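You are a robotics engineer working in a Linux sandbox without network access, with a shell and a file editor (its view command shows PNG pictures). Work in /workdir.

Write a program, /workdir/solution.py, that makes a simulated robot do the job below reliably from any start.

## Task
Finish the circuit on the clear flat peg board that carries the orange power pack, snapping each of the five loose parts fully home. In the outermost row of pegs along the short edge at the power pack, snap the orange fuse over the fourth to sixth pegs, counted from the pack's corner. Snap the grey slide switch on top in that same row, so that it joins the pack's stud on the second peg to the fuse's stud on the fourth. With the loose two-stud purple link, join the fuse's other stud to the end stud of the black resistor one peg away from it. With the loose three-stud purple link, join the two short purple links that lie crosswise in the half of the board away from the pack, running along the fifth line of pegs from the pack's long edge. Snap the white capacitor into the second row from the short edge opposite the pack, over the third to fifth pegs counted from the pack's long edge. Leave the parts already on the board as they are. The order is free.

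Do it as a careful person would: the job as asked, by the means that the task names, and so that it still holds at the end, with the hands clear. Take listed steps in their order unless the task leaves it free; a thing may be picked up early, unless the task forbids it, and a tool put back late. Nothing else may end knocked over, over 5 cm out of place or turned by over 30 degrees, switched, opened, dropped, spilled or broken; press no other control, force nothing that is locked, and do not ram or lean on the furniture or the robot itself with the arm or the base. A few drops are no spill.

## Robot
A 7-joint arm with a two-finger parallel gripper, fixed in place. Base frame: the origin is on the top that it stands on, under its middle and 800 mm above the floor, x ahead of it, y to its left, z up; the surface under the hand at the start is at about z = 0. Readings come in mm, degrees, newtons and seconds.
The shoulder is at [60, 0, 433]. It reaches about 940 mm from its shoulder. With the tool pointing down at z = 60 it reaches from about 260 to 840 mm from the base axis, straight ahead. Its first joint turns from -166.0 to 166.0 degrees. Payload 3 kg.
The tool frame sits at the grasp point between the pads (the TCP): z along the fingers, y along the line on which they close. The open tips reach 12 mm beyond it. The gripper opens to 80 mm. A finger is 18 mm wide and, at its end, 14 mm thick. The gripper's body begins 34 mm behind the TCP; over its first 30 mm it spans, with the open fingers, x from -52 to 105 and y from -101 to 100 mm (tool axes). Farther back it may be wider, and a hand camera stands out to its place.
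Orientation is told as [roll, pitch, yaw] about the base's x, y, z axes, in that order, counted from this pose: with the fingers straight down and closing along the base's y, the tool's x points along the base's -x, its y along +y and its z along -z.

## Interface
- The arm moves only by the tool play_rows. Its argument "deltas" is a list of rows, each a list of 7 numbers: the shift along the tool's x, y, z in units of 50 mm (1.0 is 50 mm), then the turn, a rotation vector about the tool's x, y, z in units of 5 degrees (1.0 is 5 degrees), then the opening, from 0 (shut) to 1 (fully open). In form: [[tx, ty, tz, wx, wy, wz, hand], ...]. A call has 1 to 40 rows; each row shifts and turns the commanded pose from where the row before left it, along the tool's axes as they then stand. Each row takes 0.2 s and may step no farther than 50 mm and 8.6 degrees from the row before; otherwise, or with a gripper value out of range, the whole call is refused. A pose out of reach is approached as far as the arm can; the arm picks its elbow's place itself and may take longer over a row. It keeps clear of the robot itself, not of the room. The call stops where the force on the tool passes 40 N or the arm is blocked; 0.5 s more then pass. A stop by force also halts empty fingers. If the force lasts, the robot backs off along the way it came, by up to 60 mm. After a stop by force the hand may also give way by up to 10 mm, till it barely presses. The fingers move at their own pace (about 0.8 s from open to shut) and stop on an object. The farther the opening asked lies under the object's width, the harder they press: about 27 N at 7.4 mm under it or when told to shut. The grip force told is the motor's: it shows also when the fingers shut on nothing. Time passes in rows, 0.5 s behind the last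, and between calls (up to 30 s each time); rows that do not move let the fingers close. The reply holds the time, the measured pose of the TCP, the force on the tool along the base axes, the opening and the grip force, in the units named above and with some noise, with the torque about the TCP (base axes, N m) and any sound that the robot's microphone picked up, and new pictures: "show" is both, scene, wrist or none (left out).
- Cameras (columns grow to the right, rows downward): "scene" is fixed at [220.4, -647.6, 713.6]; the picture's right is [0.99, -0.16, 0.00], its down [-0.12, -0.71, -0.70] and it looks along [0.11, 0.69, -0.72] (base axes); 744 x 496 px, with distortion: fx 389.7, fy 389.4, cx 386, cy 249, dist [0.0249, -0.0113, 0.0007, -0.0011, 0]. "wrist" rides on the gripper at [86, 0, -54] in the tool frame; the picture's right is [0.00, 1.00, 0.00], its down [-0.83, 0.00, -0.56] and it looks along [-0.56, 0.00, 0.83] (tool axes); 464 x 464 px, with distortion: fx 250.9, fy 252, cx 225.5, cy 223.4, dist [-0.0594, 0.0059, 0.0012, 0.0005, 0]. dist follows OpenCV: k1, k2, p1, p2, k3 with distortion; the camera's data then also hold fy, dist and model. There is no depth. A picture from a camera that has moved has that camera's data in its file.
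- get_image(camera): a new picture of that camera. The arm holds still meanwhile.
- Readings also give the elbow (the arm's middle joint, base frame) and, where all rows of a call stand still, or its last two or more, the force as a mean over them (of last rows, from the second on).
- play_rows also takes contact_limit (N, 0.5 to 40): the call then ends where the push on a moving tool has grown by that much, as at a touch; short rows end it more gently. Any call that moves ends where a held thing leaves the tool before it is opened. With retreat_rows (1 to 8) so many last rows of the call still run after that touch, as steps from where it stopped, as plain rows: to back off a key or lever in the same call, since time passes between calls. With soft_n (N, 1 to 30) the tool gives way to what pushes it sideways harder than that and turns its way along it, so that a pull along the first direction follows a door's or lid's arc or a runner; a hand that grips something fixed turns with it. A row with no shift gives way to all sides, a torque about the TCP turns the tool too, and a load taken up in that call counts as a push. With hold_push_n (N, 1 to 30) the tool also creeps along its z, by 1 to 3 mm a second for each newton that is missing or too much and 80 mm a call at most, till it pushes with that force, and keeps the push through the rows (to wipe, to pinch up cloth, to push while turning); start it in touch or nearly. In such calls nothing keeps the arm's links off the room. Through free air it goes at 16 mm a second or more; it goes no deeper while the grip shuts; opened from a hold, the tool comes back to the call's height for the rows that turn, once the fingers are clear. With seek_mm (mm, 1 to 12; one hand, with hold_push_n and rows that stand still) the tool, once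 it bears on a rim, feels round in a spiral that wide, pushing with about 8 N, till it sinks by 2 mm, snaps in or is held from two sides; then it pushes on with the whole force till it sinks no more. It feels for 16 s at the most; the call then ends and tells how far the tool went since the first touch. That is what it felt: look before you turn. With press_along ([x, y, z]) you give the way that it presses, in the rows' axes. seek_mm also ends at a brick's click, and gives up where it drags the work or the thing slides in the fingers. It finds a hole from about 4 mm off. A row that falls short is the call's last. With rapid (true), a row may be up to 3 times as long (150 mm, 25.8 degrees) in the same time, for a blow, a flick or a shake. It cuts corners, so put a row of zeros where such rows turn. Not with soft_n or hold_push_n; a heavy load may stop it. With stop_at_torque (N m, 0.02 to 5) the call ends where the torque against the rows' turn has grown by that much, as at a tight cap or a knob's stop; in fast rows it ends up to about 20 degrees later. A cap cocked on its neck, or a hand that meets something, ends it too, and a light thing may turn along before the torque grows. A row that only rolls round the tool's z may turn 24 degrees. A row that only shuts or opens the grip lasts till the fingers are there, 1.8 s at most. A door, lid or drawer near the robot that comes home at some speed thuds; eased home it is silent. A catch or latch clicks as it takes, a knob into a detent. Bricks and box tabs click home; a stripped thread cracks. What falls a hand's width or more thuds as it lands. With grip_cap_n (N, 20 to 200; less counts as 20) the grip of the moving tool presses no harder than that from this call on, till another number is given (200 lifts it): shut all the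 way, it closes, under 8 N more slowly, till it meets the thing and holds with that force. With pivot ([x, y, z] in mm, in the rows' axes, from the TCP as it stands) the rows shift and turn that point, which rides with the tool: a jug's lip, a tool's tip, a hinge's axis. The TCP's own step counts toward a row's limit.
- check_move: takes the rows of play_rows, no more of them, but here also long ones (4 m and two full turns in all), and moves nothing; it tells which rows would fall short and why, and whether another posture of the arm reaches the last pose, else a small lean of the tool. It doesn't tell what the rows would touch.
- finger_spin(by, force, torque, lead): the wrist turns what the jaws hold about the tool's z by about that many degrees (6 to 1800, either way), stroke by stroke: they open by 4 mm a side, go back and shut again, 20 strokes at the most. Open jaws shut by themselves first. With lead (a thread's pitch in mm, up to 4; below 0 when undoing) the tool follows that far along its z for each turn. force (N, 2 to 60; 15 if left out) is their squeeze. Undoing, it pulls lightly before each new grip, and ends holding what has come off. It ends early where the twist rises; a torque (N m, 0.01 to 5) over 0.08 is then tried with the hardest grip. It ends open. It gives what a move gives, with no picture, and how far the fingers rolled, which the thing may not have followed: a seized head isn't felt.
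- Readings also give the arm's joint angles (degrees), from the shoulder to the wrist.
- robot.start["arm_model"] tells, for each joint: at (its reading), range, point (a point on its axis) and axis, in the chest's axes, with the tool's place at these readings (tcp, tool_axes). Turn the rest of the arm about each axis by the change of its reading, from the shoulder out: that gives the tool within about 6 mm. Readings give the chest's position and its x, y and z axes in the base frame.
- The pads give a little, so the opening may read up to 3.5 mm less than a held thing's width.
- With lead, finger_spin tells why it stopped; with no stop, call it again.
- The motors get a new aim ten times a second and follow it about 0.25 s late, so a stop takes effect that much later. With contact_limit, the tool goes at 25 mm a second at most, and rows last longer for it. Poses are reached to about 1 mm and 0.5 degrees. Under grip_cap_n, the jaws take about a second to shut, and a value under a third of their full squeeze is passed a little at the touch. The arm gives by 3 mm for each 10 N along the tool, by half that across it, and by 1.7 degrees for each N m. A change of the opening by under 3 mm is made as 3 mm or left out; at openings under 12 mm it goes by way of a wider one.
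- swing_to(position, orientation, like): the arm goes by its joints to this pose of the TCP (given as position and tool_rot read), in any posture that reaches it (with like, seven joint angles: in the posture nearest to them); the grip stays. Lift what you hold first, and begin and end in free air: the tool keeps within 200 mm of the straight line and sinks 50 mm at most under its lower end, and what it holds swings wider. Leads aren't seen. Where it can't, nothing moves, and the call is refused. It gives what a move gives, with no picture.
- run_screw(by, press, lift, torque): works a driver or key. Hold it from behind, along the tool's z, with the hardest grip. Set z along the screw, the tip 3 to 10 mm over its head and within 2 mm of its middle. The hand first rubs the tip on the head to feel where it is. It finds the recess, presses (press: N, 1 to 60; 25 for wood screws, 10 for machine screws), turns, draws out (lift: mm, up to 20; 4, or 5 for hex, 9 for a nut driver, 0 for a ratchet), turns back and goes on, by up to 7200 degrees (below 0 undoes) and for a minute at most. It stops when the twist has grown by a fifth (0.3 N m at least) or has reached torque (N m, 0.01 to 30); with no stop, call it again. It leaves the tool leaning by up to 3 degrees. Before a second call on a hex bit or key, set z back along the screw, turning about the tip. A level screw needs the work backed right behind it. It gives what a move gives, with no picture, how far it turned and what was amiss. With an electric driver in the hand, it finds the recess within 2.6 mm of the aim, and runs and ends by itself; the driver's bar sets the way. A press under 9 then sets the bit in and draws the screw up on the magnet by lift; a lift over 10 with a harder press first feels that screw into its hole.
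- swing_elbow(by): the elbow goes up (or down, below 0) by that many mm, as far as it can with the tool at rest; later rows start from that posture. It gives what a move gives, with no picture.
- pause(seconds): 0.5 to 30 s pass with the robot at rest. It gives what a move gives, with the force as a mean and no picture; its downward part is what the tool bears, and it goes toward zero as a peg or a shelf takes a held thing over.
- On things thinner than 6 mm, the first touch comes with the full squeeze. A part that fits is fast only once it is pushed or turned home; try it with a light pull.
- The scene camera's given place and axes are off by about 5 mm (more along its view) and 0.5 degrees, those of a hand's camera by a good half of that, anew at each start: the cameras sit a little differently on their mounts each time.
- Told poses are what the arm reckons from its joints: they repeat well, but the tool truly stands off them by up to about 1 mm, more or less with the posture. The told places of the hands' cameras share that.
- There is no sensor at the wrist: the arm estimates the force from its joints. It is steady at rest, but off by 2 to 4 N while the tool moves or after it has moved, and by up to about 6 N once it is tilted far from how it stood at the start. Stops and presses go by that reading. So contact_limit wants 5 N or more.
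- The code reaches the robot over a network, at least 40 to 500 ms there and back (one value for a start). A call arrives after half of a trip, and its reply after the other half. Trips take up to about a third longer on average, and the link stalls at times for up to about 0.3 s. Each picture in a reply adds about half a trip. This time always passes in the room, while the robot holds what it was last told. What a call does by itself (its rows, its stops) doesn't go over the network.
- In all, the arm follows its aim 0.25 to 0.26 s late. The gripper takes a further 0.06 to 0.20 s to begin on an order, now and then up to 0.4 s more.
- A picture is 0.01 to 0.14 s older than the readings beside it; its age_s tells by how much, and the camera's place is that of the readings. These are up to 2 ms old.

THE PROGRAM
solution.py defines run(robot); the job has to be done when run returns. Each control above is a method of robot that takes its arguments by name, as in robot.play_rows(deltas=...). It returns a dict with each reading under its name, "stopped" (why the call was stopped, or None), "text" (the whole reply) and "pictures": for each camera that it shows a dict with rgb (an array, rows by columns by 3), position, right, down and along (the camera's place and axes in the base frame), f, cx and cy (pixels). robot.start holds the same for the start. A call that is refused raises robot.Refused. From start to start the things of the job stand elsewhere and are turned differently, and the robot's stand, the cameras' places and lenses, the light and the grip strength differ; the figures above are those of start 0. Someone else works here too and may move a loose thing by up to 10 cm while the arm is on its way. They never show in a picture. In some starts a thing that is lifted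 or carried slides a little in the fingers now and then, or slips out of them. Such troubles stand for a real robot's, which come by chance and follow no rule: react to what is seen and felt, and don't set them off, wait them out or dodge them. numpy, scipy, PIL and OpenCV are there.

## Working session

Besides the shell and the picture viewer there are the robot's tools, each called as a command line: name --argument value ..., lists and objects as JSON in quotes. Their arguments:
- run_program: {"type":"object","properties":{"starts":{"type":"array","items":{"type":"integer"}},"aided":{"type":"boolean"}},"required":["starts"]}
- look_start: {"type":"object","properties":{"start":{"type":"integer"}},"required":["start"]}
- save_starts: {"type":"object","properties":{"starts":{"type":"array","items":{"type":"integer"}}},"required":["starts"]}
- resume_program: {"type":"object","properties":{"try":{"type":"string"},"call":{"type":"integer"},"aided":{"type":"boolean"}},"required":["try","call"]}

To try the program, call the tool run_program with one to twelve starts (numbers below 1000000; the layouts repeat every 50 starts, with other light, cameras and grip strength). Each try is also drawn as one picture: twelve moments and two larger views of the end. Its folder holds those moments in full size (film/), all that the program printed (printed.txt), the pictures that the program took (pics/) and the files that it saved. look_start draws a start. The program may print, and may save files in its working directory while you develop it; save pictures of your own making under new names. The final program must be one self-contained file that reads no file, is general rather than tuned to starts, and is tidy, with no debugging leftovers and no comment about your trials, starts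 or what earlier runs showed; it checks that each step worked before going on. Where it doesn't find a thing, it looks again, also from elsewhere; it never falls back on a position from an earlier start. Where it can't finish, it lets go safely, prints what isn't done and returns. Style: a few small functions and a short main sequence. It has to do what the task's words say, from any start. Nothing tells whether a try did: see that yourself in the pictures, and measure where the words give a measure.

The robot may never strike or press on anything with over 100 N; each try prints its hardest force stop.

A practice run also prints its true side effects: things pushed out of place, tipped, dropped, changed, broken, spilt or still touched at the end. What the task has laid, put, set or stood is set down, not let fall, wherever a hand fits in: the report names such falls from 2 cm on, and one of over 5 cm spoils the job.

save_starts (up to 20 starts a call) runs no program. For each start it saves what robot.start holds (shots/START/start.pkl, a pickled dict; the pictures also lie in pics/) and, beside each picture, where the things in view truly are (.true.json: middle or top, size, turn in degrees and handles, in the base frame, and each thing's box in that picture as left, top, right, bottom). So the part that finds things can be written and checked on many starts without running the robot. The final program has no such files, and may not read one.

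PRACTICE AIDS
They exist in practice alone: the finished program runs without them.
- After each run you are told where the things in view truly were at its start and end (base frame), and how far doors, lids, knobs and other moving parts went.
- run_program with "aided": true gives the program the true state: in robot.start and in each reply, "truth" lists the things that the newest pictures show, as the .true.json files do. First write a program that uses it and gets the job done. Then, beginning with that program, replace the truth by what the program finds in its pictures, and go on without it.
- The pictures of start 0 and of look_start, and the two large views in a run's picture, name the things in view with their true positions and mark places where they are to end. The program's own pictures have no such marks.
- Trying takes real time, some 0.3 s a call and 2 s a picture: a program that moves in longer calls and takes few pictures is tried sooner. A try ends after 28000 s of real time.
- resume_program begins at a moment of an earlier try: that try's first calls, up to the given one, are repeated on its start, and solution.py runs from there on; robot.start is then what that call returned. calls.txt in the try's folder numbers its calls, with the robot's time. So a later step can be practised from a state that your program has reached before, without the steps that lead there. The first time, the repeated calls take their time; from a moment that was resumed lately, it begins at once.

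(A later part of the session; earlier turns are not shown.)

```bash
cd /workdir; cat dev/p1.py
```

```text
"""Snaps five loose parts into the clear peg board that carries the power pack.

Lengths are in mm, angles in degrees, and a pose is a 4 x 4 matrix. The board's frame lies on the
table under its middle, with y along the long edge and the pack in the corner of negative x and y.
A part's frame lies under its middle, with x along it. The hand's frame lies at the grasp point,
with z up the fingers and the camera on the side of negative x.
"""
import re
from collections import namedtuple
from functools import lru_cache
from itertools import islice

import cv2
import numpy as np
from numpy.linalg import inv, norm
from scipy import ndimage
from scipy.optimize import least_squares
from scipy.spatial import cKDTree
from scipy.spatial.transform import Rotation

Kind = namedtuple("Kind", "length width studs colour ink least", defaults=[None])
Seat = namedtuple("Seat", "name x y turn layer grip after", defaults=[0, None])
Grip = namedtuple("Grip", "at side skew lean", defaults=[0, 0])

PURPLE, ORANGE, BLACK, GREY = (105, 40, 100), (235, 120, 50), (45, 50, 50), (115, 128, 125)
WHITE, SILVER, YELLOW = (215, 215, 210), (170, 170, 170), (225, 170, 90)
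KINDS = {
    "two-stud link": Kind(42, 13, (-14, 14), PURPLE, None, (0.58, 0.54)),
    "three-stud link": Kind(70, 13, (-28, 0, 28), PURPLE, None, (0.58, 0.54)),
    "fuse": Kind(78, 22, (-28, 28), ORANGE, BLACK, (0.6, 0.45)),
    "switch": Kind(78, 22, (-28, 28), GREY, WHITE, (0.6, 0.33)),
    "capacitor": Kind(78, 22, (-28, 28), WHITE, BLACK, (0.6, 0.58)),
    "resistor": Kind(78, 22, (-28, 28), BLACK, WHITE),
    "tapped resistor": Kind(78, 22, (-28, 0, 28), BLACK, WHITE),
}
FITTED = [
    Seat("resistor", 56, -70, 90, 1), Seat("tapped resistor", 28, -70, 90, 1),
    Seat("tapped resistor", 56, 14, 90, 1), Seat("tapped resistor", -28, 14, 90, 1),
    Seat("three-stud link", -28, -42, 0, 1), Seat("two-stud link", -42, -70, 0, 1),
    Seat("two-stud link", 14, 14, 0, 1), Seat("two-stud link", 42, 70, 0, 1),
    Seat("two-stud link", -28, -28, 90, 2), Seat("two-stud link", 28, -84, 90, 2),
    Seat("two-stud link", 56, -28, 90, 2),
]
WANTED = [
    Seat("fuse", 28, -126, 0, 1, grip=-24),
    Seat("switch", -28, -126, 0, 2, after="fuse"),
    Seat("capacitor", 0, 98, 0, 1),
    Seat("two-stud link", 56, -112, 90, 2, grip=-4, after="fuse"),
    Seat("three-stud link", 28, 42, 90, 2),
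]
BOARD = np.array([97.5, 139.5])  # half its size
PLATE, BODY, STUD = 4.5, 7.5, 2.5  # heights of a part's foot on the board, of the part and of a stud or peg
BLOCKS = [(0, 0, 100, 142, 2.5), (-70, -112, 26, 27, 32), (-88, -98, 32, 45, 72)]  # board, pack, lead: middle, half size, height
FINE = 4  # samples per mm in close matching
BLUR = 0.7  # the camera's blur in pixels

SHOULDER = np.array([60.0, 0.0])
WRIST = (0, 0, 207)
REACH = (305, 748)  # distances of the wrist from the shoulder at which the hand works well
TWIST = (-108, 200)  # the wrist's range about the line from the shoulder
TIP = 11.8  # from the grasp point to the fingertips
GAP = 2.8  # the fingertips stay this far above a held part's foot, clear of the pegs
SAFE = 95  # height at which the empty hand clears all on the board
CARRY = 30  # height of a carried part's foot, clear of the parts on the board
PALM = ([(x, y, 34) for x in (-35, 0, 35) for y in range(-105, 106, 15)]
        + [(x, y, z) for x, z in ((-110, 34), (-70, 34), (52, 40), (52, 150), (52, 210), (52, 270)) for y in (-25, 0, 25)])
HANDLES = np.array(sorted(([x, y, PLATE] for x in range(-91, 92, 7) for y in range(-112, 113, 28)), key=norm))
ROLL = (50, -24)  # how far the hand can lean either way at the table
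ROLL_REACH = (497, 565)  # distances from the shoulder at which it can
TRIES = 8
SHIFTS = sorted(np.mgrid[-350:351:10, -350:351:10].reshape(2, -1).T, key=norm)


class Setback(Exception):
    """A step didn't work out."""


# Geometry

def pose(x=0.0, y=0.0, z=0.0, yaw=0.0, pitch=0.0, roll=0.0):
    T = np.eye(4)
    T[:3, :3] = Rotation.from_euler("xyz", [roll, pitch, yaw], degrees=True).as_matrix()
    T[:3, 3] = x, y, z
    return T


def apply(T, points):
    return np.asarray(points, float) @ T[:3, :3].T + T[:3, 3]


def heading(T):
    return np.degrees(np.arctan2(T[1, 0], T[0, 0]))


def wrap(angle, middle=0.0):
    return (angle - middle + 180) % 360 - 180 + middle


def seated(seat):
    """The pose in the board's frame of a part that is home."""
    return pose(seat.x, seat.y, PLATE + (seat.layer - 1) * BODY, seat.turn)


def grid(half_x, half_y, scale):
    nx, ny = round(half_x * scale), round(half_y * scale)
    y, x = np.mgrid[-ny:ny + 1, -nx:nx + 1] / scale
    return np.dstack([x, y, 0 * x])


def outline(name, T, points):
    """Signed distance of points from the eight-sided outline of a part that lies at T."""
    kind = KINDS[name]
    x, y, _ = np.moveaxis(abs(apply(inv(T), points)), -1, 0)
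    dx, dy = x - kind.length / 2, y - kind.width / 2
    return np.maximum(np.maximum(dx, dy), (dx + dy + 0.275 * kind.width) / np.sqrt(2))


def spine(name, T):
    """Points along the middle line of a part that lies at T."""
    return apply(T, [[x, 0, 0] for x in np.linspace(-0.5, 0.5, 5) * KINDS[name].length])


def apart(name, T, other):
    """How far a part that lies at T is beside another pose at the most, whichever way round it lies."""
    line = spine(name, other)
    return min(norm((spine(name, T) - way)[:, :2], axis=1).max() for way in (line, line[::-1]))


def relief(name, T, points):
    """How high a part that lies at T stands at points or close beside them."""
    x, y, _ = apply(inv(T), points).T
    on_stud = np.any([np.hypot(x - at, y) < 5 for at in KINDS[name].studs], 0)
    return (outline(name, T, points) < 2.5) * (T[2, 3] + BODY + STUD * on_stud)


def fingers(hand, opening):
    """Points all over the fingers' ends."""
    across = opening / 2 + np.linspace(0, 14, 4)
    return apply(hand, [[x, y, z] for x in np.linspace(-9, 9, 5) for y in (*across, *-across) for z in (-TIP, -2, 8)])


def gripping(grip):
    """The hand's pose in the frame of a part that it grips; a leaning hand has its lowest corner at the place."""
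    tips = pose(grip.at, yaw=grip.side + grip.skew) @ pose(-grip.lean / 5.5, 0, GAP + grip.lean / 10, pitch=grip.lean)
    return tips @ pose(z=TIP)


def pinching(lean):
    """The pose of a leaning hand whose fingertips just clear the table, at a link that lies across at the origin."""
    return pose(z=7.3, pitch=lean) @ pose(-2.2, 0, TIP - 2.2)


def grips(name):
    """Ways to grip a part. One that is gripped askew turns square as the fingers shut."""
    steps = int(KINDS[name].length / 6) - 2
    places = [(3 * step, 0) for step in range(-steps, steps + 1)] + [(0, skew) for skew in (-40, -20, 20, 40)]
    return [Grip(at, side, skew, lean) for at, skew in places for side in (0, 180) for lean in (0, 12, 24, 32, 40)]


def opening_for(name, grip):
    return KINDS[name].width + 8 + 0.8 * abs(grip.skew)


def is_bare(points, margin):
    """Which points of the board stay clear of all parts, also when the circuit is finished."""
    return np.all([outline(seat.name, seated(seat), points) > margin for seat in FITTED + WANTED], 0)


def off_board(board, points):
    """Signed distance of points from the board's outline."""
    return (abs(apply(inv(board), points)[..., :2]) - BOARD).max(-1)


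# Seeing

class View:
    """A picture with its camera; mount is the correction to the camera's told pose."""

    def __init__(self, picture, mount=np.eye(4), on_hand=True):
        self.rgb = np.asarray(picture["rgb"], np.float32)
        self.told = np.eye(4)
        self.told[:3] = np.column_stack([picture[k] for k in ("right", "down", "along", "position")])
        self.camera = self.told @ mount
        self.focal = np.array([picture["f"], picture.get("fy", picture["f"])])
        self.centre = np.array([picture["cx"], picture["cy"]])
        self.dist = picture.get("dist", np.zeros(5))
        self.clear = np.zeros(self.rgb.shape[:2], np.uint8)
        self.clear[3:-3, 3:-3] = 1
        if on_hand:
            self.clear[round(self.centre[1] + 0.24 * self.focal[1]):] = 0

    def project(self, points):
        local = apply(inv(self.camera), points)
        x, y = np.moveaxis(np.clip(local[..., :2] / np.maximum(local[..., 2:], 1e-3), -3, 3), -1, 0)
        r2 = np.minimum(x * x + y * y, 4.0)
        k1, k2, p1, p2, k3 = self.dist
        gain = 1 + r2 * (k1 + r2 * (k2 + r2 * k3))
        u = x * gain + 2 * p1 * x * y + p2 * (r2 + 2 * x * x)
        v = y * gain + 2 * p2 * x * y + p1 * (r2 + 2 * y * y)
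        return np.stack([u, v], -1) * self.focal + self.centre

    def pixels(self, points):
        """The rows and the columns of points."""
        u, v = np.moveaxis(self.project(points).round().clip(0, np.array(self.clear.shape[::-1]) - 1).astype(int), -1, 0)
        return v, u

    def shows(self, points):
        return self.clear[self.pixels(points)] > 0

    def mask(self, name, T, clear):
        """Marks the pixels of a part as fit or unfit for use."""
        x, y = KINDS[name].length / 2 + 4, KINDS[name].width / 2 + 6
        corners = self.project(apply(T, [[x, y, BODY], [x, -y, BODY], [-x, -y, BODY], [-x, y, BODY]]))
        cv2.fillConvexPoly(self.clear, corners.astype(np.int32), int(clear))

    def sample(self, points):
        pixels = self.project(points).astype(np.float32)
        return cv2.remap(self.rgb, pixels, None, cv2.INTER_CUBIC, borderMode=cv2.BORDER_REPLICATE)

    def purple(self, points):
        """For each point: 1 if it looks purple, -1 if it doesn't, 0 if the view doesn't show it."""
        r, g, b = np.moveaxis(np.log(cv2.GaussianBlur(self.rgb, (0, 0), 0.8) + 20), -1, 0)
        hue = np.minimum(r - g - np.median(r - g), 1.5 * (b - g - np.median(b - g)))
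        return np.where(hue[self.pixels(points)] > 0.14, 1, -1) * self.shows(points)


def paint(image, points, name, T, scale):
    """Draws the top face of a part that lies at T into an image whose pixels lie at points."""
    kind = KINDS[name]
    x, y, _ = np.moveaxis(apply(inv(T), points), -1, 0)

    def fill(distance, colour):
        cover = np.clip(0.5 - distance * scale, 0, 1)[..., None]
        image[:] = image * (1 - cover) + cover * colour

    def bar(at, half_x, half_y):
        return np.maximum(abs(x - at) - half_x, abs(y) - half_y)

    edge = outline(name, T, points)
    if kind.ink:
        fill(edge, WHITE)
        fill(edge + 1.0, kind.colour)
        for at in (-21.25, 21.25):
            fill(bar(at, 0.4, 7.7), kind.ink)
    else:
        fill(edge, kind.colour)
        for at in np.add.outer(kind.studs[1:], (-17, -14, -11)).ravel():
            fill(bar(at, 0.7, 4.6), YELLOW)
    if name == "switch":
        fill(bar(0, 9, 4.5), BLACK)
    for at in kind.studs:
        fill(np.hypot(x - at, y) - 4.5, SILVER)


def tones(image, wide):
    """Local contrast in brightness and in two hues, free of exposure, shadow and colour cast."""
    r, g, b = np.moveaxis(np.log(np.maximum(image, 0) + 20), -1, 0)
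    tone = np.dstack([(r + g + b) / 3, 3 * ((r + b) / 2 - g), 1.5 * (r - b)]).astype(np.float32)
    return cv2.GaussianBlur(tone, (0, 0), 0.6) - cv2.GaussianBlur(tone, (0, 0), wide)


@lru_cache(None)
def pattern(name, yaw, ground):
    """The tones of the board or of a part as seen from afar, and where they count."""
    step, half = (4, 152) if name == "board" else (2, 60)
    points = apply(pose(yaw=-yaw), grid(half, half, 1))
    x, y, _ = np.moveaxis(points, -1, 0)
    image = np.full(points.shape, ground, np.float32)
    if name == "board":
        image[(abs(x + 70) < 23) & (abs(y + 112) < 24) | (abs(x + 81) < 12) & (abs(y + 86) < 26)] = ORANGE
        for seat in FITTED:
            paint(image, points, seat.name, seated(seat), 1)
        inside = (abs(x) < 100) & (abs(y + 20) < 125)
    else:
        paint(image, points, name, pose(), 1)
        if name == "capacitor":
            image[(abs(x) < 20) & (abs(y) < 2)] = 150
        inside = outline(name, pose(), points) < 10
    mask = inside[::step, ::step].astype(np.float32)
    image = tones(cv2.GaussianBlur(image, (0, 0), 1.3)[::step, ::step], 4.5) * mask[..., None]
    return image / norm(image), mask


def spot(view, name, height):
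    """Rough poses at which the board or a part may lie in a view, best first, each with its score."""
    step, yaws = (4, range(0, 360, 5)) if name == "board" else (2, range(0, 180, 10))
    middle = SHOULDER if name == "board" else view.camera[:2, 3]
    points = apply(pose(*middle, height), grid(250 * step, 250 * step, 1 / step))
    detail = np.sqrt(abs(np.linalg.det(np.stack(np.gradient(view.project(points), axis=(0, 1)), -1))))
    valid = view.shows(points) & (detail > 0.4) & (detail < 20)
    if not valid.any():
        return []
    left, top, w, h = cv2.boundingRect(valid.astype(np.uint8))
    valid, points = valid[top:top + h, left:left + w], points[top:top + h, left:left + w]
    image = tones(view.sample(points), 4.5) * valid[..., None]
    energy = (image ** 2).sum(-1) + 0.04 ** 2
    best, turn = np.zeros(valid.shape), np.zeros(valid.shape)
    for yaw in yaws:
        for ground in (135, 330) if name == "capacitor" else (150,):
            model, mask = pattern(name, yaw, ground)
            score = sum(cv2.filter2D(image[..., c], -1, model[..., c], borderType=0) for c in range(3))
            score /= np.sqrt(cv2.filter2D(energy, -1, mask))
            turn[score > best] = yaw
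            best = np.maximum(best, score)
    tops = (best == cv2.dilate(best, np.ones((21, 21)))) & (best > 0.25) & valid
    hits = [(score, pose(x, y, 0, yaw)) for score, (x, y, _), yaw in zip(best[tops], points[tops], turn[tops])]
    return sorted(hits, key=lambda hit: -hit[0])


def edges(image):
    """Edge strength and direction, the same whichever side is the brighter."""
    gy, gx = np.gradient(cv2.GaussianBlur(np.sqrt(np.maximum(image, 0)), (0, 0), 1.0), axis=(0, 1))
    field = np.dstack([(gx * gx - gy * gy).sum(-1), (2 * gx * gy).sum(-1)])
    return (field / (norm(field, axis=-1, keepdims=True) + 1e-9) ** 0.65).astype(np.float32)


@lru_cache(None)
def face(name, margin, scale):
    points = grid(KINDS[name].length / 2 + margin, KINDS[name].width / 2 + margin, scale)
    image = np.full(points.shape, 140 if scale == FINE else 100, np.float32)
    paint(image, points, name, pose(), scale)
    return image


def expected_edges(view, name, T, at, margin, scale):
    """The edges of a part's face, blurred as the view blurs them at a place along it."""
    pixels = view.project(apply(T, [[at, 0, BODY], [at + 1, 0, BODY], [at, 1, BODY]]))
    blur = np.minimum(BLUR * scale / (norm(pixels[1:] - pixels[0], axis=1) + 1e-6), 10)
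    return edges(cv2.GaussianBlur(face(name, margin, scale), (0, 0), blur[0], sigmaY=blur[1]))


def seen_edges(view, name, T, margin, scale):
    points = grid(KINDS[name].length / 2 + margin, KINDS[name].width / 2 + margin, scale)
    return edges(view.sample(apply(T @ pose(z=BODY), points)))


def match(seen, model):
    """The best score of the model in what is seen, and its offset from the middle in samples."""
    scores = cv2.matchTemplate(seen, model, cv2.TM_CCORR_NORMED)
    j, i = np.unravel_index(scores.argmax(), scores.shape)
    if not (0 < i < scores.shape[1] - 1 and 0 < j < scores.shape[0] - 1):
        return 0.0, np.zeros(2)
    top = [(a - c) / (2 * (a - 2 * b + c) - 1e-9) for a, b, c in (scores[j, i - 1:i + 2], scores[j - 1:j + 2, i])]
    return scores[j, i], np.array([i, j]) + top - (np.array(scores.shape[::-1]) - 1) / 2


def shape_fit(view, name, T):
    """Turns and shifts a rough pose till the part's edges match best; gives the score and the pose."""
    model = expected_edges(view, name, T, 0, 7, 2)
    fits = []
    for yaw in range(-45, 46, 3):
        score, shift = match(seen_edges(view, name, T @ pose(yaw=yaw), 17, 2), model)
        fits.append((score, T @ pose(yaw=yaw) @ pose(*shift / 2)))
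    return max(fits, key=lambda fit: fit[0])


def is_underside(view, name, T):
    """Whether a link is plain purple where its face has stripes."""
    stripes = [[at - 14 + x, y, BODY] for at in KINDS[name].studs[1:] for x in (-2, 0, 2) for y in (-2, 0, 2)]
    return view.purple(apply(T, stripes)).sum() > 0


def likeness(views, name, T):
    """How well a part's edges match, on average, in the views that show its face."""
    shown = [view for view in views if view.shows(spine(name, T)).all() and not is_underside(view, name, T)]
    scores = [match(seen_edges(view, name, T, 6, 2), expected_edges(view, name, T, 0, 3, 2))[0] for view in shown]
    return sum(scores) / max(len(scores), 2)


def resembles(views, name, T):
    """Whether the views show a part at T, and not rather one half of a longer link."""
    longer = [1.1 * likeness(views, "three-stud link", T @ pose(x)) for x in (-14, 14) if name == "two-stud link"]
    return likeness(views, name, T) > max([0.46] + longer)


def recognise(view, name, wanted):
    """The whole parts of a kind in a view, at poses that are wanted, as (score, pose), best first."""
    kind, found = KINDS[name], []
    ends = [[side * (kind.length / 2 + 10), 0, BODY] for side in (-1, 1)]
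    for tone, rough in [hit for hit in spot(view, name, 5) if hit[0] > kind.least[0] and wanted(hit[1])][:4]:
        shape, T = shape_fit(view, name, rough)
        if shape > kind.least[1] and view.shows(apply(T, ends)).all() and not is_underside(view, name, T):
            found.append((tone + shape, T))
    return sorted(found, key=lambda hit: -hit[0])


def stray_link(views, name, place, known, wanted):
    """The rough pose of a link at wanted points near a place, whichever face is up, that isn't known; or None."""
    for view in views:
        for other, T in known:
            if "link" in other:
                view.mask(other, T, False)
    points = apply(pose(*place[:2, 3]), [grid(120, 120, 0.6) + (0, 0, z) for z in range(2, 34, 2)])
    votes = np.array([view.purple(points) for view in views])
    purple = (votes.sum(0) >= 2) & wanted(points[0])
    lumps = ndimage.label(ndimage.binary_dilation(purple, iterations=4))[0] * purple
    sizes = np.bincount(lumps[purple], minlength=1)
    if sizes.max() < 20:
        return None
    lump = points[lumps == sizes.argmax()]
    x, y, z = lump.mean(0)
    dx, dy = np.linalg.eigh(np.cov(lump[:, :2].T))[1][:, 1]
    turn = wrap(2 * np.degrees(np.arctan2(dy, dx)), 2 * heading(place)) / 2
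    T = pose(x, y, max(z - 9, 0), turn)
    along, across, _ = apply(inv(T), points[(votes > 0).sum(0) >= 2]).T
    ends = np.percentile(along[(abs(along) < 0.8 * KINDS[name].length) & (abs(across) < 4)], (2, 98))
    return T @ pose(ends.mean()) if 0.4 < np.ptp(ends) / KINDS[name].length < 1.1 else None


def marks(name):
    """The studs and printed lines of a part: place along it, half length and half width."""
    kind = KINDS[name]
    lines = [(at, 2, 12.5) for at in (-21.25, 21.25)] if kind.ink else [(at - 14, 5.5, 7.5) for at in kind.studs[1:]]
    return lines + [(at, 5.5, 5.5) for at in kind.studs]


def sight(view, parts, T, play):
    """Seeks each open mark of parts, given in the frame T, within play; gives rows of place, pixel and score."""
    found = []
    for name, place in parts:
        seen = seen_edges(view, name, T @ place, 3 + play, FINE)
        for at, half_x, half_y in marks(name):
            point = apply(place, [at, 0, BODY])
            covered = any(above[2, 3] > place[2, 3] and outline(other, above, point) < 5 for other, above in parts)
            if covered or not view.shows(apply(T @ place, [[at - half_x, 0, BODY], [at + half_x, 0, BODY]])).all():
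                continue
            model = expected_edges(view, name, T @ place, at, 3, FINE)
            left, right = (round(model.shape[1] // 2 + (at + side * half_x) * FINE) for side in (-1, 1))
            top, bottom = (round(model.shape[0] // 2 + side * half_y * FINE) for side in (-1, 1))
            more = 2 * play * FINE + 1
            score, shift = match(seen[top:bottom + more, left:right + more], model[top:bottom + 1, left:right + 1])
            found.append([*point, *view.project(apply(T @ place, [at, 0, BODY] + np.append(shift / FINE, 0))), score])
    return np.reshape(found, (-1, 6))


def refine(views, parts, T, freedom, plays, mount_freedom=np.zeros(6)):
    """Fits the frame T of some parts, and the camera's mount if it is free, to the parts' marks.

    The freedoms tell how far each pose may be off. Gives the frame and, for each view, which marks agree.
    """
    scale = np.concatenate([freedom, mount_freedom])
    cameras = [view.camera for view in views]

    def misses(change):
        for view, camera, found in zip(views, cameras, sightings):
            view.camera = camera @ pose(*(change * scale)[6:])
            yield view.project(apply(T @ pose(*(change * scale)[:6]), found[:, :3])) - found[:, 3:5]

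    def residuals(change, tolerance):
        weights = np.maximum(np.concatenate(sightings)[:, 5:] - 0.3, 0.01) / 0.2
        miss = np.concatenate(list(misses(change)))
        return np.append(weights * miss / (1 + (norm(miss, axis=1, keepdims=True) / tolerance) ** 2) ** 0.45, change)

    change = np.zeros(12)
    for play in plays:
        sightings = [sight(view, parts, T @ pose(*(change * scale)[:6]), play) for view in views]
        for tolerance in (10.0, 3.0, 1.0):
            change = least_squares(residuals, change, args=[tolerance]).x
        agree = [(norm(miss, axis=1) < 1.6) & (found[:, 5] > 0.4) for miss, found in zip(misses(change), sightings)]
    return T @ pose(*(change * scale)[:6]), agree


def dark_places(views, board):
    """Places round the board where the views show something dark in place of the bare table."""
    points = apply(pose(*board[:2, 3]), grid(600, 600, 0.1))
    shown = np.array([view.shows(points) for view in views])
    greys = np.array([cv2.medianBlur(view.sample(points).mean(-1).clip(0, 255).astype(np.uint8), 5) for view in views])
    votes = (np.where(greys > 0.55 * np.median(greys[shown]), 1, -1) * shown).sum(0)
    return points[(votes < 0) & (off_board(board, points) > 10)]
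```

```bash
cd /workdir; cat dev/p2.py
```

```text
# Moving

def polar(T):
    """A hand pose about the shoulder: distance, bearing, height, twist, pitch and roll."""
    x, y = T[:2, 3] - SHOULDER
    bearing = np.degrees(np.arctan2(y, x))
    roll, pitch, yaw = Rotation.from_matrix(T[:3, :3]).as_euler("xyz", degrees=True)
    return np.array([np.hypot(x, y), bearing, T[2, 3], wrap(yaw - bearing, np.mean(TWIST)), pitch, roll])


def from_polar(distance, bearing, height, twist=0.0, pitch=0.0, roll=0.0):
    return pose(*SHOULDER, yaw=bearing) @ pose(distance, 0, height, twist, pitch, roll)


def route(start, goal, step=35.0):
    """Hand poses from start to goal that curve round the robot and keep the wrist in its range."""
    first, last = polar(start), polar(goal)
    change = last - first
    length = norm([change[0], change[2], np.radians(change[1]) * max(first[0], last[0])])
    turn = abs(change[1] + change[3]) + norm(change[4:])
    count = int(max(length / step, turn / 7)) + 1
    return [from_polar(*(first + change * (i + 1) / count)) for i in range(count)]


def at_height(T, height):
    return pose(z=height - T[2, 3]) @ T


def perch(T, height=150, twist=None):
    """The upright hand pose high above a pose, or as near to that as the arm reaches."""
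    distance, bearing, _, own_twist, _, _ = polar(T)
    return from_polar(np.clip(distance, 355, 730), bearing, height, own_twist if twist is None else twist)


def pressings(point, shift):
    """Hand poses that can press on a point all along a shift, leaning where it is too near or too far."""
    near, far = sorted(norm(point[:2] + part * shift - SHOULDER) for part in (0, 1))
    bearing = polar(pose(*point[:2] + shift / 2))[1]
    if far > 735:
        ways = [(175, np.interp(far, [735, 800], [0, 16]))]
    elif near < 315:
        ways = [(0, np.interp(near, [200, 315], [28, 0]))]
    else:
        ways = [(twist, 0) for twist in (0, 90, 175, -85)]
    return [pose(*point, bearing + twist, lean) @ pose(-min(lean, 8), 0, TIP) for twist, lean in ways]


class Arm:
    def __init__(self, robot):
        self.robot, self.reply = robot, robot.start
        self.opening = 80.0
        self.latched = 0

    @property
    def hand(self):
        return pose(*self.reply["position"], *self.reply["tool_rot"][::-1])

    @property
    def force(self):
        return np.array(self.reply["force"], float)

    def rows(self, path):
        tool = np.diag([-1.0, 1, -1, 1])
        steps = [tool @ inv(start) @ end @ tool for start, end in zip([self.hand] + path, path)]
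        turns = [Rotation.from_matrix(step[:3, :3]).as_rotvec(degrees=True) for step in steps]
        return [np.r_[step[:3, 3] / 50, turn / 5, self.opening / 80].tolist() for step, turn in zip(steps, turns)]

    def play(self, path, **options):
        """Runs through hand poses, counting the parts heard to latch and unlatch; gives why the arm stopped early, or None."""
        rows = self.rows(path)
        for i in range(0, len(rows), 40):
            self.reply = self.robot.play_rows(deltas=rows[i:i + 40], **options)
            sounds = "".join(re.findall(r"heard:.*", self.reply["text"]))
            self.latched += sounds.count("snap") - sounds.count("pop")
            if self.reply["stopped"]:
                break
        return self.reply["stopped"]

    def move(self, goal, within=3.0):
        """Goes to a pose and corrects what is left of the error."""
        ends = np.array([[-30, 0, 0], [30, 0, 0]])
        for _ in range(4):
            stopped = self.play(route(self.hand, goal) + [goal])
            if stopped:
                raise Setback(stopped)
            error = abs(apply(self.hand, ends) - apply(goal, ends)).max()
            if error < within:
                return
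        if error > 5:
            raise Setback("a pose is out of reach")

    def rise(self, height=SAFE):
        if self.hand[2, 3] < height - 3:
            self.move(at_height(self.hand, height), within=5.0)

    def swing(self, goal):
        """Goes from one perch to another by the joints, which keeps the elbow upright; gives whether it has."""
        _, bearing, _, twist, _, _ = polar(goal)
        try:
            self.reply = self.robot.swing_to(position=goal[:3, 3].tolist(), orientation=[0, 0, float(heading(goal))],
                                             like=[float(bearing), 20, 0, 130, 0, 30, float(-twist)])
        except self.robot.Refused:
            return False
        return not self.reply["stopped"]

    def leave_mast(self):
        """Comes away from the stand's mast. If the forearm lies round it, the hand passes behind it and rises first."""
        _, bearing, height, _, _, _ = polar(self.hand)
        detour = [(480, bearing, height), (480, 170, height)] + [(400, 180, 500, 0, -15), (330, 180, 650, 0, -30)] * 4
        while bearing > 90 and not self.swing(from_polar(480, 80, 280)) and detour:
            self.play(route(self.hand, from_polar(*detour.pop(0))))

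    def soar(self, goal):
        """Takes the empty hand to a perch."""
        self.rise()
        if self.hand[2, 3] < 135:
            self.move(perch(self.hand), within=5.0)
        if not self.swing(goal):
            self.move(goal, within=5.0)

    def approach(self, goal, opening):
        """Takes the empty hand down to a pose from the perch above it."""
        self.soar(perch(goal))
        self.opening = float(opening)
        self.travel(goal, SAFE)

    def travel(self, goal, height):
        """Goes to a pose by way of a height."""
        self.rise(height)
        self.move(at_height(goal, max(height, goal[2, 3])), within=5.0)
        if goal[2, 3] < height:
            self.move(goal, within=2.0)

    def touch(self, goal):
        """Creeps toward a pose till the hand meets something; gives whether it has."""
        return bool(self.play(route(self.hand, goal, 1.0), contact_limit=6.5))

    def open(self, opening):
        self.opening = float(opening)
        self.play([self.hand] * 5)

    def press(self, goal, aslant):
        """Pushes down toward a pose till a snap or 28 N, then eases off. Aslant is the sideways share of the push."""
        rest, latched, sunk = self.force, self.latched, np.zeros(3)
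        self.touch(goal)
        for _ in range(25):
            push = self.force - rest
            if self.latched > latched or push[2] > 28:
                break
            step = np.append(0.2 * (push[:2] + aslant * push[2]), -1.5)
            sunk += step
            self.play([pose(*step) @ self.hand] * 2)
        eased = pose(*-sunk) @ self.hand
        self.play(route(self.hand, eased, 4.0) + [pose(z=15) @ eased])

    def drag(self, start, shift):
        """Presses the fingers down at a pose and slides what lies there over the table."""
        self.move(pose(z=14) @ start)
        if not self.touch(pose(z=-5) @ start):
            raise Setback("there was nothing to slide")
        self.play([self.hand] * 5, hold_push_n=13)
        self.play([pose(*shift * part) @ self.hand for part in np.linspace(0, 1, int(norm(shift) / 5) + 2)])
        self.rise()
```

```bash
cd /workdir; cat dev/p3.py
```

```text
# The job

class Bench:
    """The arm, and what it knows of the board and the loose parts."""

    def __init__(self, robot):
        self.arm = Arm(robot)
        self.start = None
        self.mount = np.eye(4)
        self.board = None
        self.dark = None
        self.bearings = []
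        self.slid = np.zeros(2)
        self.fitted = list(FITTED)
        self.loose = {}
        self.touched = {}
        self.tried = []
        self.missed = []
        self.load = self.held = None
        self.wary = self.tipped = False
        self.rolls = 0

    def parts(self):
        return [(seat.name, seated(seat)) for seat in self.fitted]

    def known_parts(self, but=None):
        """The fitted and the loose parts with their poses on the table."""
        return ([(name, self.board @ place) for name, place in self.parts()]
                + [(name, T) for name, T in self.loose.items() if name != but])

    def open_seats(self):
        return [seat for seat in WANTED if seat not in self.fitted]

    # Looking

    def look(self):
        return View(self.arm.robot.get_image(camera="wrist")["pictures"]["wrist"], self.mount)

    def look_from(self, T, height, twist):
        self.arm.soar(perch(T, height, twist))
        return self.look()

    def look_round(self, T, height, spread=0):
        """Views from four sides, one after the other."""
        twists = (-90, 0, 90, 180) if polar(self.arm.hand)[3] < 45 else (180, 90, 0, -90)
        return (self.look_from(T @ pose(yaw=-twist) @ pose(spread), height, twist) for twist in twists)

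    def track_board(self, view):
        """Updates the board's pose from a view; gives whether the view bears it out."""
        board, (agree,) = refine([view], self.parts(), self.board, (3, 3, 0, 1, 0, 0), (4, 2))
        if agree.sum() < max(3, 0.6 * len(agree)):
            return False
        self.board = board
        return True

    def check_board(self, view):
        if not self.track_board(view):
            self.find_board([self.board])
            raise Setback("the board has moved")

    def find_board(self, places):
        for place in places:
            for view in self.look_round(place, 270):
                for _, rough in spot(view, "board", 12)[:2]:
                    board, (agree,) = refine([view], self.parts(), rough, (10, 10, 0, 5, 0, 0), (7, 3))
                    if agree.sum() >= max(12, 0.7 * len(agree)):
                        self.board = board
                        return
        raise Setback("the board isn't in sight")

    def survey(self):
        """Finds the board, calibrates the hand's camera on it, and maps what stands round it."""
        self.arm.leave_mast()
        self.start = self.arm.hand
        scene = View(self.arm.robot.get_image(camera="scene")["pictures"]["scene"], on_hand=False)
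        self.find_board([T for _, T in spot(scene, "board", 12) if polar(T)[0] < 950][:3] + [self.start])
        high = list(self.look_round(self.board, 270))
        views = high + list(self.look_round(self.board, 140, spread=45))
        self.board, agree = refine(views, self.parts(), self.board, (5, 5, 0, 2, 0, 0), (7, 3, 2), (5, 5, 5, 0.5, 0.5, 0.5))
        if any(marks.sum() < 0.5 * len(marks) - 2 for marks in agree):
            raise Setback("the views of the board disagree")
        self.mount = inv(views[0].told) @ views[0].camera
        self.dark = cKDTree(dark_places(high, self.board)[:, :2])
        names = {seat.name for seat in WANTED}
        for view in high:
            self.note_parts(view, names - set(self.loose))
        self.search(names)
        self.bearings = [polar(T)[1] for T in (self.board, *self.loose.values())]

    def is_open(self, points):
        """Which points lie on the board or on the open table, not among the things that stand round."""
        return (off_board(self.board, points) < 10) | (self.dark.query(points[..., :2])[0] > 50)

    def on_table(self, name, T):
        """Whether a part lies flat and face up on the table, clear of the board."""
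        line = spine(name, T)
        return not self.tipped and line[:, 2].max() < 3 and off_board(self.board, line).min() > KINDS[name].width / 2

    def note_parts(self, view, names):
        """Notes where named parts lie on the table. Half a long link looks like a short one, so the links compete."""
        links = {name for name in KINDS if "link" in name}
        hits = [(score + 0.08 * (name == "three-stud link"), name, T)
                for name in sorted(names | (links if links & names else set()))
                for score, T in recognise(view, name, lambda T: self.on_table(name, T) and self.is_open(T[:3, 3]))]
        for score, name, T in sorted(hits, key=lambda hit: hit[0]):
            if name in names and not any(rival > score and norm(other[:2, 3] - T[:2, 3]) < 25 for rival, _, other in hits):
                self.loose[name] = T

    def search(self, names, first=()):
        """Looks round from above all that is known, then round the board, till the named parts are found."""
        ring = [self.board @ pose(yaw=turn) @ pose(280) for turn in range(0, 360, 45)]
        ring = [T for T in sorted(ring, key=lambda T: polar(T)[0]) if self.dark.query(T[:2, 3])[0] > 130]
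        visited = []
        while names - set(self.loose):
            places = [T for T in (*first, *self.loose.values(), self.start, *ring, self.board)
                      if all(norm(T[:2, 3] - other[:2, 3]) > 90 for other in visited)]
            if not places:
                return
            visited.append(places[0])
            for view in self.look_round(places[0], 240):
                self.note_parts(view, names - set(self.loose))
                if not names - set(self.loose):
                    return

    def is_known(self, name, T):
        """Whether what looks like the named part at T is rather a like part that is known to lie there."""
        return any(KINDS[other].width == KINDS[name].width and outline(other, place, T[:3, 3]) < 0
                   and abs(T[:3, 0] @ place[:3, 1]) < 0.3 for other, place in self.known_parts(name))

    def search_closely(self, name, place):
        """Seeks a loose part near a place from four sides at once. It may lie tilted, and a link may have tipped over."""
        views = list(self.look_round(place, 240))
        for view in views:
            self.track_board(view)
        fits = [refine(views, [(name, pose())], at_height(T, 8), (10, 10, 10, 10, 20, 0), (9, 6, 4, 2))[0]
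                for view in views for tone, T in spot(view, name, 14)
                if norm(T[:2, 3] - place[:2, 3]) < 170 and self.is_open(T[:3, 3]) and not self.is_known(name, T)
                and (tone > KINDS[name].least[0] or off_board(self.board, T[:3, 3]) < 60)]
        fits = [T for T in fits if resembles(views, name, T) and not self.is_known(name, T)]
        if fits:
            self.loose[name] = max(fits, key=lambda T: likeness(views, name, T))
        elif "link" in name and name in self.touched:
            if (T := stray_link(views, name, self.touched[name], self.known_parts(), self.is_open)) is not None:
                self.loose[name], self.tipped = T, True

    def locate(self, name):
        """The rough pose of a loose part, freshly seen."""
        last = self.loose.pop(name, self.touched.get(name, self.board))
        self.tipped = False
        if not self.wary:
            self.note_parts(self.look_from(last, 150, 90), {name})
        if name not in self.loose:
            self.search_closely(name, last)
        self.search({name}, [last])
        if name not in self.loose:
            raise Setback(f"the {name} isn't in sight")
        return self.loose[name]

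    def track_part(self, view, name, T, freedom, plays):
        view.mask(name, T, True)
        T, (agree,) = refine([view], [(name, pose())], T, freedom, plays)
        if agree.sum() < len(marks(name)) - (2 if KINDS[name].ink else 1):
            raise Setback(f"the {name} isn't where it was expected")
        return T

    # Planning

    def has_room(self, hand, spare=0):
        """Whether a hand pose is in range and clear of what stands round the work."""
        return (REACH[0] + spare < norm(apply(hand, WRIST)[:2] - SHOULDER) < REACH[1] - spare
                and TWIST[0] + spare / 4 < polar(hand)[3] < TWIST[1] - spare / 4
                and self.dark.query(apply(hand, PALM)[:, :2])[0].min() > 8 + spare)

    def clash(self, points, name=None):
        """How deep points lie in the board or in the parts, but for the named loose one."""
        local = apply(inv(self.board), points)[:, :2]
        tops = [(abs(local - block[:2]) < block[2:4]).all(1) * block[4] for block in BLOCKS]
        tops += [(tops[0] > 0) * (norm((local + (14, 0)) % 28 - 14, axis=1) < 4) * (PLATE + STUD)]
        tops += [relief(other, T, points) for other, T in self.known_parts(name)]
        return max(0, (np.max(tops, 0) - points[:, 2]).max())

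    def is_free(self, hand, spare=0):
        """Whether a hand pose has room, and the gripper's body is clear of the board's pack and lead too."""
        return self.has_room(hand, spare) and not self.clash(apply(hand, PALM))

    def trouble(self, name, T, grip):
        """How much speaks against a grip on a part that lies at T; 0 if nothing does."""
        hand = T @ gripping(grip)
        distance = norm(apply(hand, WRIST)[:2] - SHOULDER)
        return (abs(distance - np.clip(distance, *REACH)) + 100 * (not TWIST[0] < polar(hand)[3] < TWIST[1])
                + 100 * (not self.has_room(hand))
                + 3 * self.clash(np.vstack([fingers(hand, opening_for(name, grip)), apply(hand, PALM)]), name))

    def side(self, seat, board, spare=0):
        """The way round in which the hand can serve a seat, or None. At 180 the camera is away from the pack."""
        for side in (180, 0):
            if all(self.has_room(board @ seated(seat) @ pose(at, yaw=side), spare) for at in {seat.grip, 0}):
                return side

    def sweep(self, shift):
        """The board's poses along a shift."""
        return [pose(*shift * part) @ self.board for part in np.linspace(0, 1, 12)]

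    def in_the_way(self, shift):
        return [name for name, T in self.loose.items()
                if min(off_board(board, spine(name, T)).min() for board in self.sweep(shift)[1:]) < 25]

    def board_can_slide(self, shift):
        rim = grid(*BOARD, 0.08).reshape(-1, 3)
        gaps = [self.dark.query(apply(board, rim)[:, :2])[0].min() for board in self.sweep(shift)]
        return min(gaps) > min(gaps[0] - 3, 14) and self.handle(shift) is not None

    def handle(self, shift):
        """The hand pose on a bare place, nearest the board's middle, by which the board can be slid; or None."""
        for place in HANDLES[is_bare(HANDLES, 15)]:
            for hand in pressings(apply(self.board, place), shift):
                if self.is_free(hand) and self.has_room(pose(*shift) @ hand) and is_bare(fingers(inv(self.board) @ hand, 0), 6).all():
                    return hand

    def plan_slide(self, groups):
        """A short shift of the board, past few loose parts, that brings one of the groups of seats into reach."""
        for seats in groups:
            shifts = (shift for shift in SHIFTS if all(self.side(seat, pose(*shift) @ self.board, 16) is not None for seat in seats))
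            for shift in sorted(islice(shifts, 300), key=lambda shift: norm(shift) + 80 * len(self.in_the_way(shift))):
                if self.board_can_slide(shift):
                    return shift
        raise Setback("the board can't be brought into reach")

    def rolling(self, name, T, spare=0):
        """The upright hand pose that takes a link at T by its ends, if the hand can lean to and fro there; or None."""
        for side in (90, -90):
            upright = pose(*T[:2, 3], yaw=heading(T) + side)
            distance, _, _, twist, _, _ = polar(upright)
            hands = [upright @ pose(x * spare, y * spare) @ pinching(lean) for lean in ROLL for x in (-1, 1) for y in (-1, 1)]
            if (abs(twist) < 25 and ROLL_REACH[0] + spare < distance < ROLL_REACH[1] - spare
                    and all(self.is_free(hand) and not self.clash(fingers(hand, 80), name) for hand in hands)):
                return upright

    def is_handy(self, T):
        """Whether the hand has room to grip the held part anywhere along it, or to roll it over, if it lies about at T."""
        if self.tipped:
            return self.rolling(self.load, T, 10) is not None
        places = [T @ pose(x, y) for x in (-30, 30) for y in (-8, 8)]
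        return any(all(self.is_free(place @ gripping(Grip(0, side)), 15) for place in places) for side in (0, 180))

    def free_place(self, boards):
        """The nearest handy place where the held part has bare table all round, clear of some poses of the board too."""
        now = self.arm.hand @ self.held
        margin = grid(KINDS[self.load].length / 2 + 35, 45, 0.1).reshape(-1, 3)
        for shift in SHIFTS:
            bearing = polar(pose(*shift) @ now)[1]
            T = pose(*now[:2, 3] + shift, yaw=bearing + 90 if self.tipped else heading(now))
            if (min(self.bearings) - 18 < bearing < max(self.bearings) + 18
                    and all(off_board(board, apply(T, margin)).min() > 0 for board in (self.board, *boards))
                    and self.is_free(T @ inv(self.held)) and self.is_handy(T) and not self.clash(apply(T, margin), self.load)):
                return T
        raise Setback(f"there is no room for the {self.load}")

    # Sliding

    def slide_board(self, shift):
        hand = self.handle(shift)
        if hand is None:
            raise Setback("the board has no place to slide it by")
        self.arm.approach(pose(z=60) @ hand, 80)
        self.check_board(self.look())
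        self.arm.open(0)
        before = self.board
        try:
            self.arm.drag(hand, shift)
        finally:
            self.find_board([self.arm.hand, before])
            self.slid += self.board[:2, 3] - before[:2, 3]

    def bring_in_reach(self, seat):
        """Slides the board, if need be, till the hand can serve a seat; gives the way round in which it can."""
        if self.side(seat, self.board) is None:
            shift = self.plan_slide([self.open_seats(), [seat]])
            for name in self.in_the_way(shift):
                self.move_aside(name, self.locate(name), self.sweep(shift))
            self.slide_board(shift)
        if self.side(seat, self.board) is None:
            raise Setback("the board didn't slide far enough")
        return self.side(seat, self.board)

    def return_board(self):
        """Slides the board back to where it stood."""
        if norm(self.slid) > 15:
            self.slide_board(-self.slid)
        if norm(self.slid) > 15:
            raise Setback("the board isn't back in its place")

    # Handling

    def pick(self, name, T, grip):
        """Grips a loose part and lifts it. The hand looks twice on the way down, or else feels its way."""
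        arm, hold = self.arm, gripping(grip)
        if not self.has_room(T @ hold):
            raise Setback(f"the hand has no room at the {name}")
        self.touched[name] = T
        arm.approach(T @ hold @ pose(z=45), opening_for(name, grip))
        if self.on_table(name, T) and not self.clash(fingers(T @ hold, arm.opening), name):
            for height, plays in ((12, (5, 2)), (6, (2,))):
                T = at_height(self.track_part(self.look(), name, T, (5, 5, 0.5, 5, 0, 0), plays), 0)
                arm.move(T @ hold @ pose(z=height), 1.0)
        else:
            arm.move(T @ hold @ pose(z=24), 1.0)
        arm.touch(pose(z=-0.6) @ T @ hold)
        short = (arm.hand - T @ hold)[2, 3]
        if short > 2.5 + 0.5 * len(self.missed):
            raise Setback(f"the fingers met something beside the {name}")
        arm.open(0)
        if not (1 if self.tipped else KINDS[name].width - 4) < arm.reply["gripper_width"] < KINDS[name].width + 2:
            arm.open(opening_for(name, grip))
            raise Setback(f"the {name} isn't in the fingers")
        self.load, self.held = name, inv(pose(z=short) @ gripping(grip._replace(skew=0)))
        arm.move(pose(z=CARRY - spine(name, T)[:, 2].min()) @ arm.hand)

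    def release(self):
        self.loose[self.load] = self.touched[self.load] = self.arm.hand @ self.held
        self.arm.open(np.clip(self.arm.reply["gripper_width"] + 5, 17, 80))
        self.load = None
        self.arm.move(pose(z=25) @ self.arm.hand)

    def carry(self, goal):
        """Takes the held part to above a pose, as low as the pack and its lead allow."""
        hand = at_height(goal, CARRY) @ inv(self.held)
        width = KINDS[self.load].width
        load = apply(self.held, grid(KINDS[self.load].length / 2 + 10, width / 2 + 20, 0.1).reshape(-1, 3))
        way = route(at_height(self.arm.hand, hand[2, 3]), hand, 10)
        self.arm.travel(hand, hand[2, 3] + max(self.clash(apply(T, np.vstack([load, PALM])), self.load) for T in way))

    def place(self, seat):
        """Sets the held part on its seat, guided by the marks on the part and on the board."""
        arm, name = self.arm, seat.name
        self.carry(self.board @ seated(seat))
        for height, follow_board in ((7, self.check_board), (4, self.track_board)):
            view = self.look()
            view.mask(name, arm.hand @ self.held, False)
            follow_board(view)
            self.held = inv(arm.hand) @ self.track_part(view, name, arm.hand @ self.held, (2, 1, 0.5, 1, 1, 0), (4, 2))
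            goal = self.board @ seated(seat) @ inv(self.held)
            arm.move(pose(z=height) @ goal, 0.6)
        arm.touch(pose(z=-2) @ goal)
        self.release()

    def miss(self, seat):
        """How far the points of the part at a seat lie beside their places."""
        view = self.look()
        self.track_board(view)
        home = self.board @ seated(seat)
        T = self.track_part(view, seat.name, home @ pose(z=1), (2, 2, 0.5, 2, 1, 0), (3, 2))
        return (spine(seat.name, T) - spine(seat.name, home))[:, :2]

    def snap(self, seat, side, latched):
        """Presses a seated part at its middle till so many parts are latched. The fingers stand astride a slider."""
        arm = self.arm
        for _ in range(5):
            miss = self.miss(seat)
            if norm(miss, axis=1).max() > 2.5:
                raise Setback(f"the {seat.name} lies beside its seat")
            top = self.board @ seated(seat) @ pose(z=BODY + TIP, yaw=side)
            arm.open(13 if seat.name == "switch" else 0)
            arm.move(pose(z=20) @ top)
            arm.move(pose(z=8) @ top, 0.7)
            arm.press(pose(z=-3) @ top, -0.35 * miss.mean(0) / max(norm(miss.mean(0)), 0.8))
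            if arm.latched >= latched:
                return
            arm.open(KINDS[seat.name].width + 8)
        raise Setback(f"the {seat.name} didn't snap home")

    def lay_aside(self, boards=()):
        """Sets the held part down on the bare table."""
        T = self.free_place(boards)
        self.carry(T)
        self.arm.move(pose(z=12) @ T @ inv(self.held))
        self.arm.touch(pose(z=-6) @ T @ inv(self.held))
        self.release()

    def draw_clear(self, name, T):
        """Slides a part that lies against the board away from it, with a finger on either side of its middle."""
        local = apply(inv(self.board), T[:3, 3])[:2]
        axis = np.argmax(abs(local) - BOARD)
        hands = [pose(*T[:2, 3], T[2, 3] + BODY + TIP, heading(T) + side) for side in (-90, 90)]
        hand = max(hands, key=lambda hand: self.has_room(hand) - self.clash(apply(hand, PALM)))
        self.arm.approach(pose(z=40) @ hand, 22)
        self.arm.drag(hand, 40 * np.sign(local[axis]) * self.board[:2, axis])

    def move_aside(self, name, T, boards=()):
        """Takes a part to a free place by the plainest good grip, rather one unlike those that have just missed it."""
        grip = min(grips(name), key=lambda grip: (
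            self.trouble(name, T, grip) + 0.02 * (abs(grip.at) + grip.lean) + 0.1 * abs(grip.skew)
            + 5 * sum(abs(grip.at - other.at) + abs(grip.skew - other.skew) < 8 for other in self.missed)))
        if off_board(self.board, T[:3, 3]) > 0 and self.clash(fingers(T @ gripping(grip), opening_for(name, grip)), name) > 1:
            return self.draw_clear(name, T)
        self.missed.append(grip)
        self.pick(name, T, grip)
        self.missed.clear()
        self.lay_aside(boards)

    def roll_over(self, name, upright):
        """Pinches a tipped link by its ends and rolls it onto its next face. The way it rolls changes every second time."""
        arm, (first, last) = self.arm, ROLL if self.rolls % 4 < 2 else ROLL[::-1]
        self.rolls += 1
        arm.approach(pose(z=15) @ upright @ pinching(first), 80)
        arm.touch(upright @ pinching(first))
        arm.open(0)
        if abs(arm.reply["gripper_width"] - KINDS[name].length) > 4:
            arm.open(80)
            raise Setback(f"the {name} isn't held by its ends")
        self.load, self.held = name, inv(arm.hand) @ self.loose[name]
        arm.travel(pose(z=8) @ upright @ pinching(last), 35)
        arm.touch(pose(z=-2) @ upright @ pinching(last))
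        self.release()

    def fetch(self, name, found, grip):
        """Picks a loose part up, after moving or righting it if it can't be gripped that way as it was found."""
        for _ in range(TRIES):
            for T in sorted((found, found @ pose(yaw=180)), key=lambda T: abs(polar(T @ gripping(grip))[3] - 45)):
                if self.on_table(name, T) and not self.trouble(name, T, grip):
                    return self.pick(name, T, grip)
            if self.tipped and (upright := self.rolling(name, found)) is not None:
                self.roll_over(name, upright)
            else:
                self.move_aside(name, found)
            found = self.locate(name)
        raise Setback(f"the {name} can't be brought to hand")

    def next_seat(self):
        """An untried seat whose support is in place, by preference one in reach; or None."""
        missing = [seat.name for seat in self.open_seats()]
        ready = [seat for seat in WANTED if seat not in self.tried and seat.after not in missing]
        self.tried += sorted(ready, key=lambda seat: self.side(seat, self.board) is None)[:1]
        return self.tried[-1] if ready else None

    def fit(self, seat):
        side = self.bring_in_reach(seat)
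        latched = min(self.arm.latched, len(self.fitted) - len(FITTED))
        found, home = self.locate(seat.name), self.board @ seated(seat)
        if self.tipped or apart(seat.name, found, home) > 2:
            self.fetch(seat.name, found, Grip(seat.grip, side))
            self.place(seat)
        else:
            self.arm.approach(home @ pose(z=40, yaw=side), KINDS[seat.name].width + 8)
        self.snap(seat, side, latched + 1)
        self.fitted.append(seat)
        del self.loose[seat.name]

    def free_hand(self):
        """Lays aside a part that is still held, or notes where it slipped out; then lifts the hand."""
        self.arm.play([self.arm.hand])
        if self.load and self.arm.reply["gripper_width"] > 1:
            try:
                self.lay_aside()
            except Setback:
                self.arm.touch(at_height(self.arm.hand, 0))
                self.release()
        elif self.load:
            self.loose[self.load] = self.touched[self.load] = self.arm.hand
            self.load = None
        self.arm.rise()

    def persist(self, step, *args):
        """Tries a step till it works, each time with a free hand and every other time warily; gives whether it has."""
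        for attempt in range(TRIES):
            self.wary = attempt % 2 == 1
            try:
                self.free_hand()
                step(*args)
                return True
            except (Setback, self.arm.robot.Refused) as setback:
                print("Setback:", setback)
        return False


def run(robot):
    bench = Bench(robot)
    if bench.persist(bench.survey):
        while seat := bench.next_seat():
            bench.persist(bench.fit, seat)
        if not bench.persist(bench.return_board):
            print("Not done: the board isn't back where it stood.")
    bench.persist(bench.arm.rise, 150)
    for seat in WANTED:
        print(f"Snapped home: the {seat.name}." if seat in bench.fitted else f"Not done: the {seat.name} isn't snapped home.")
```

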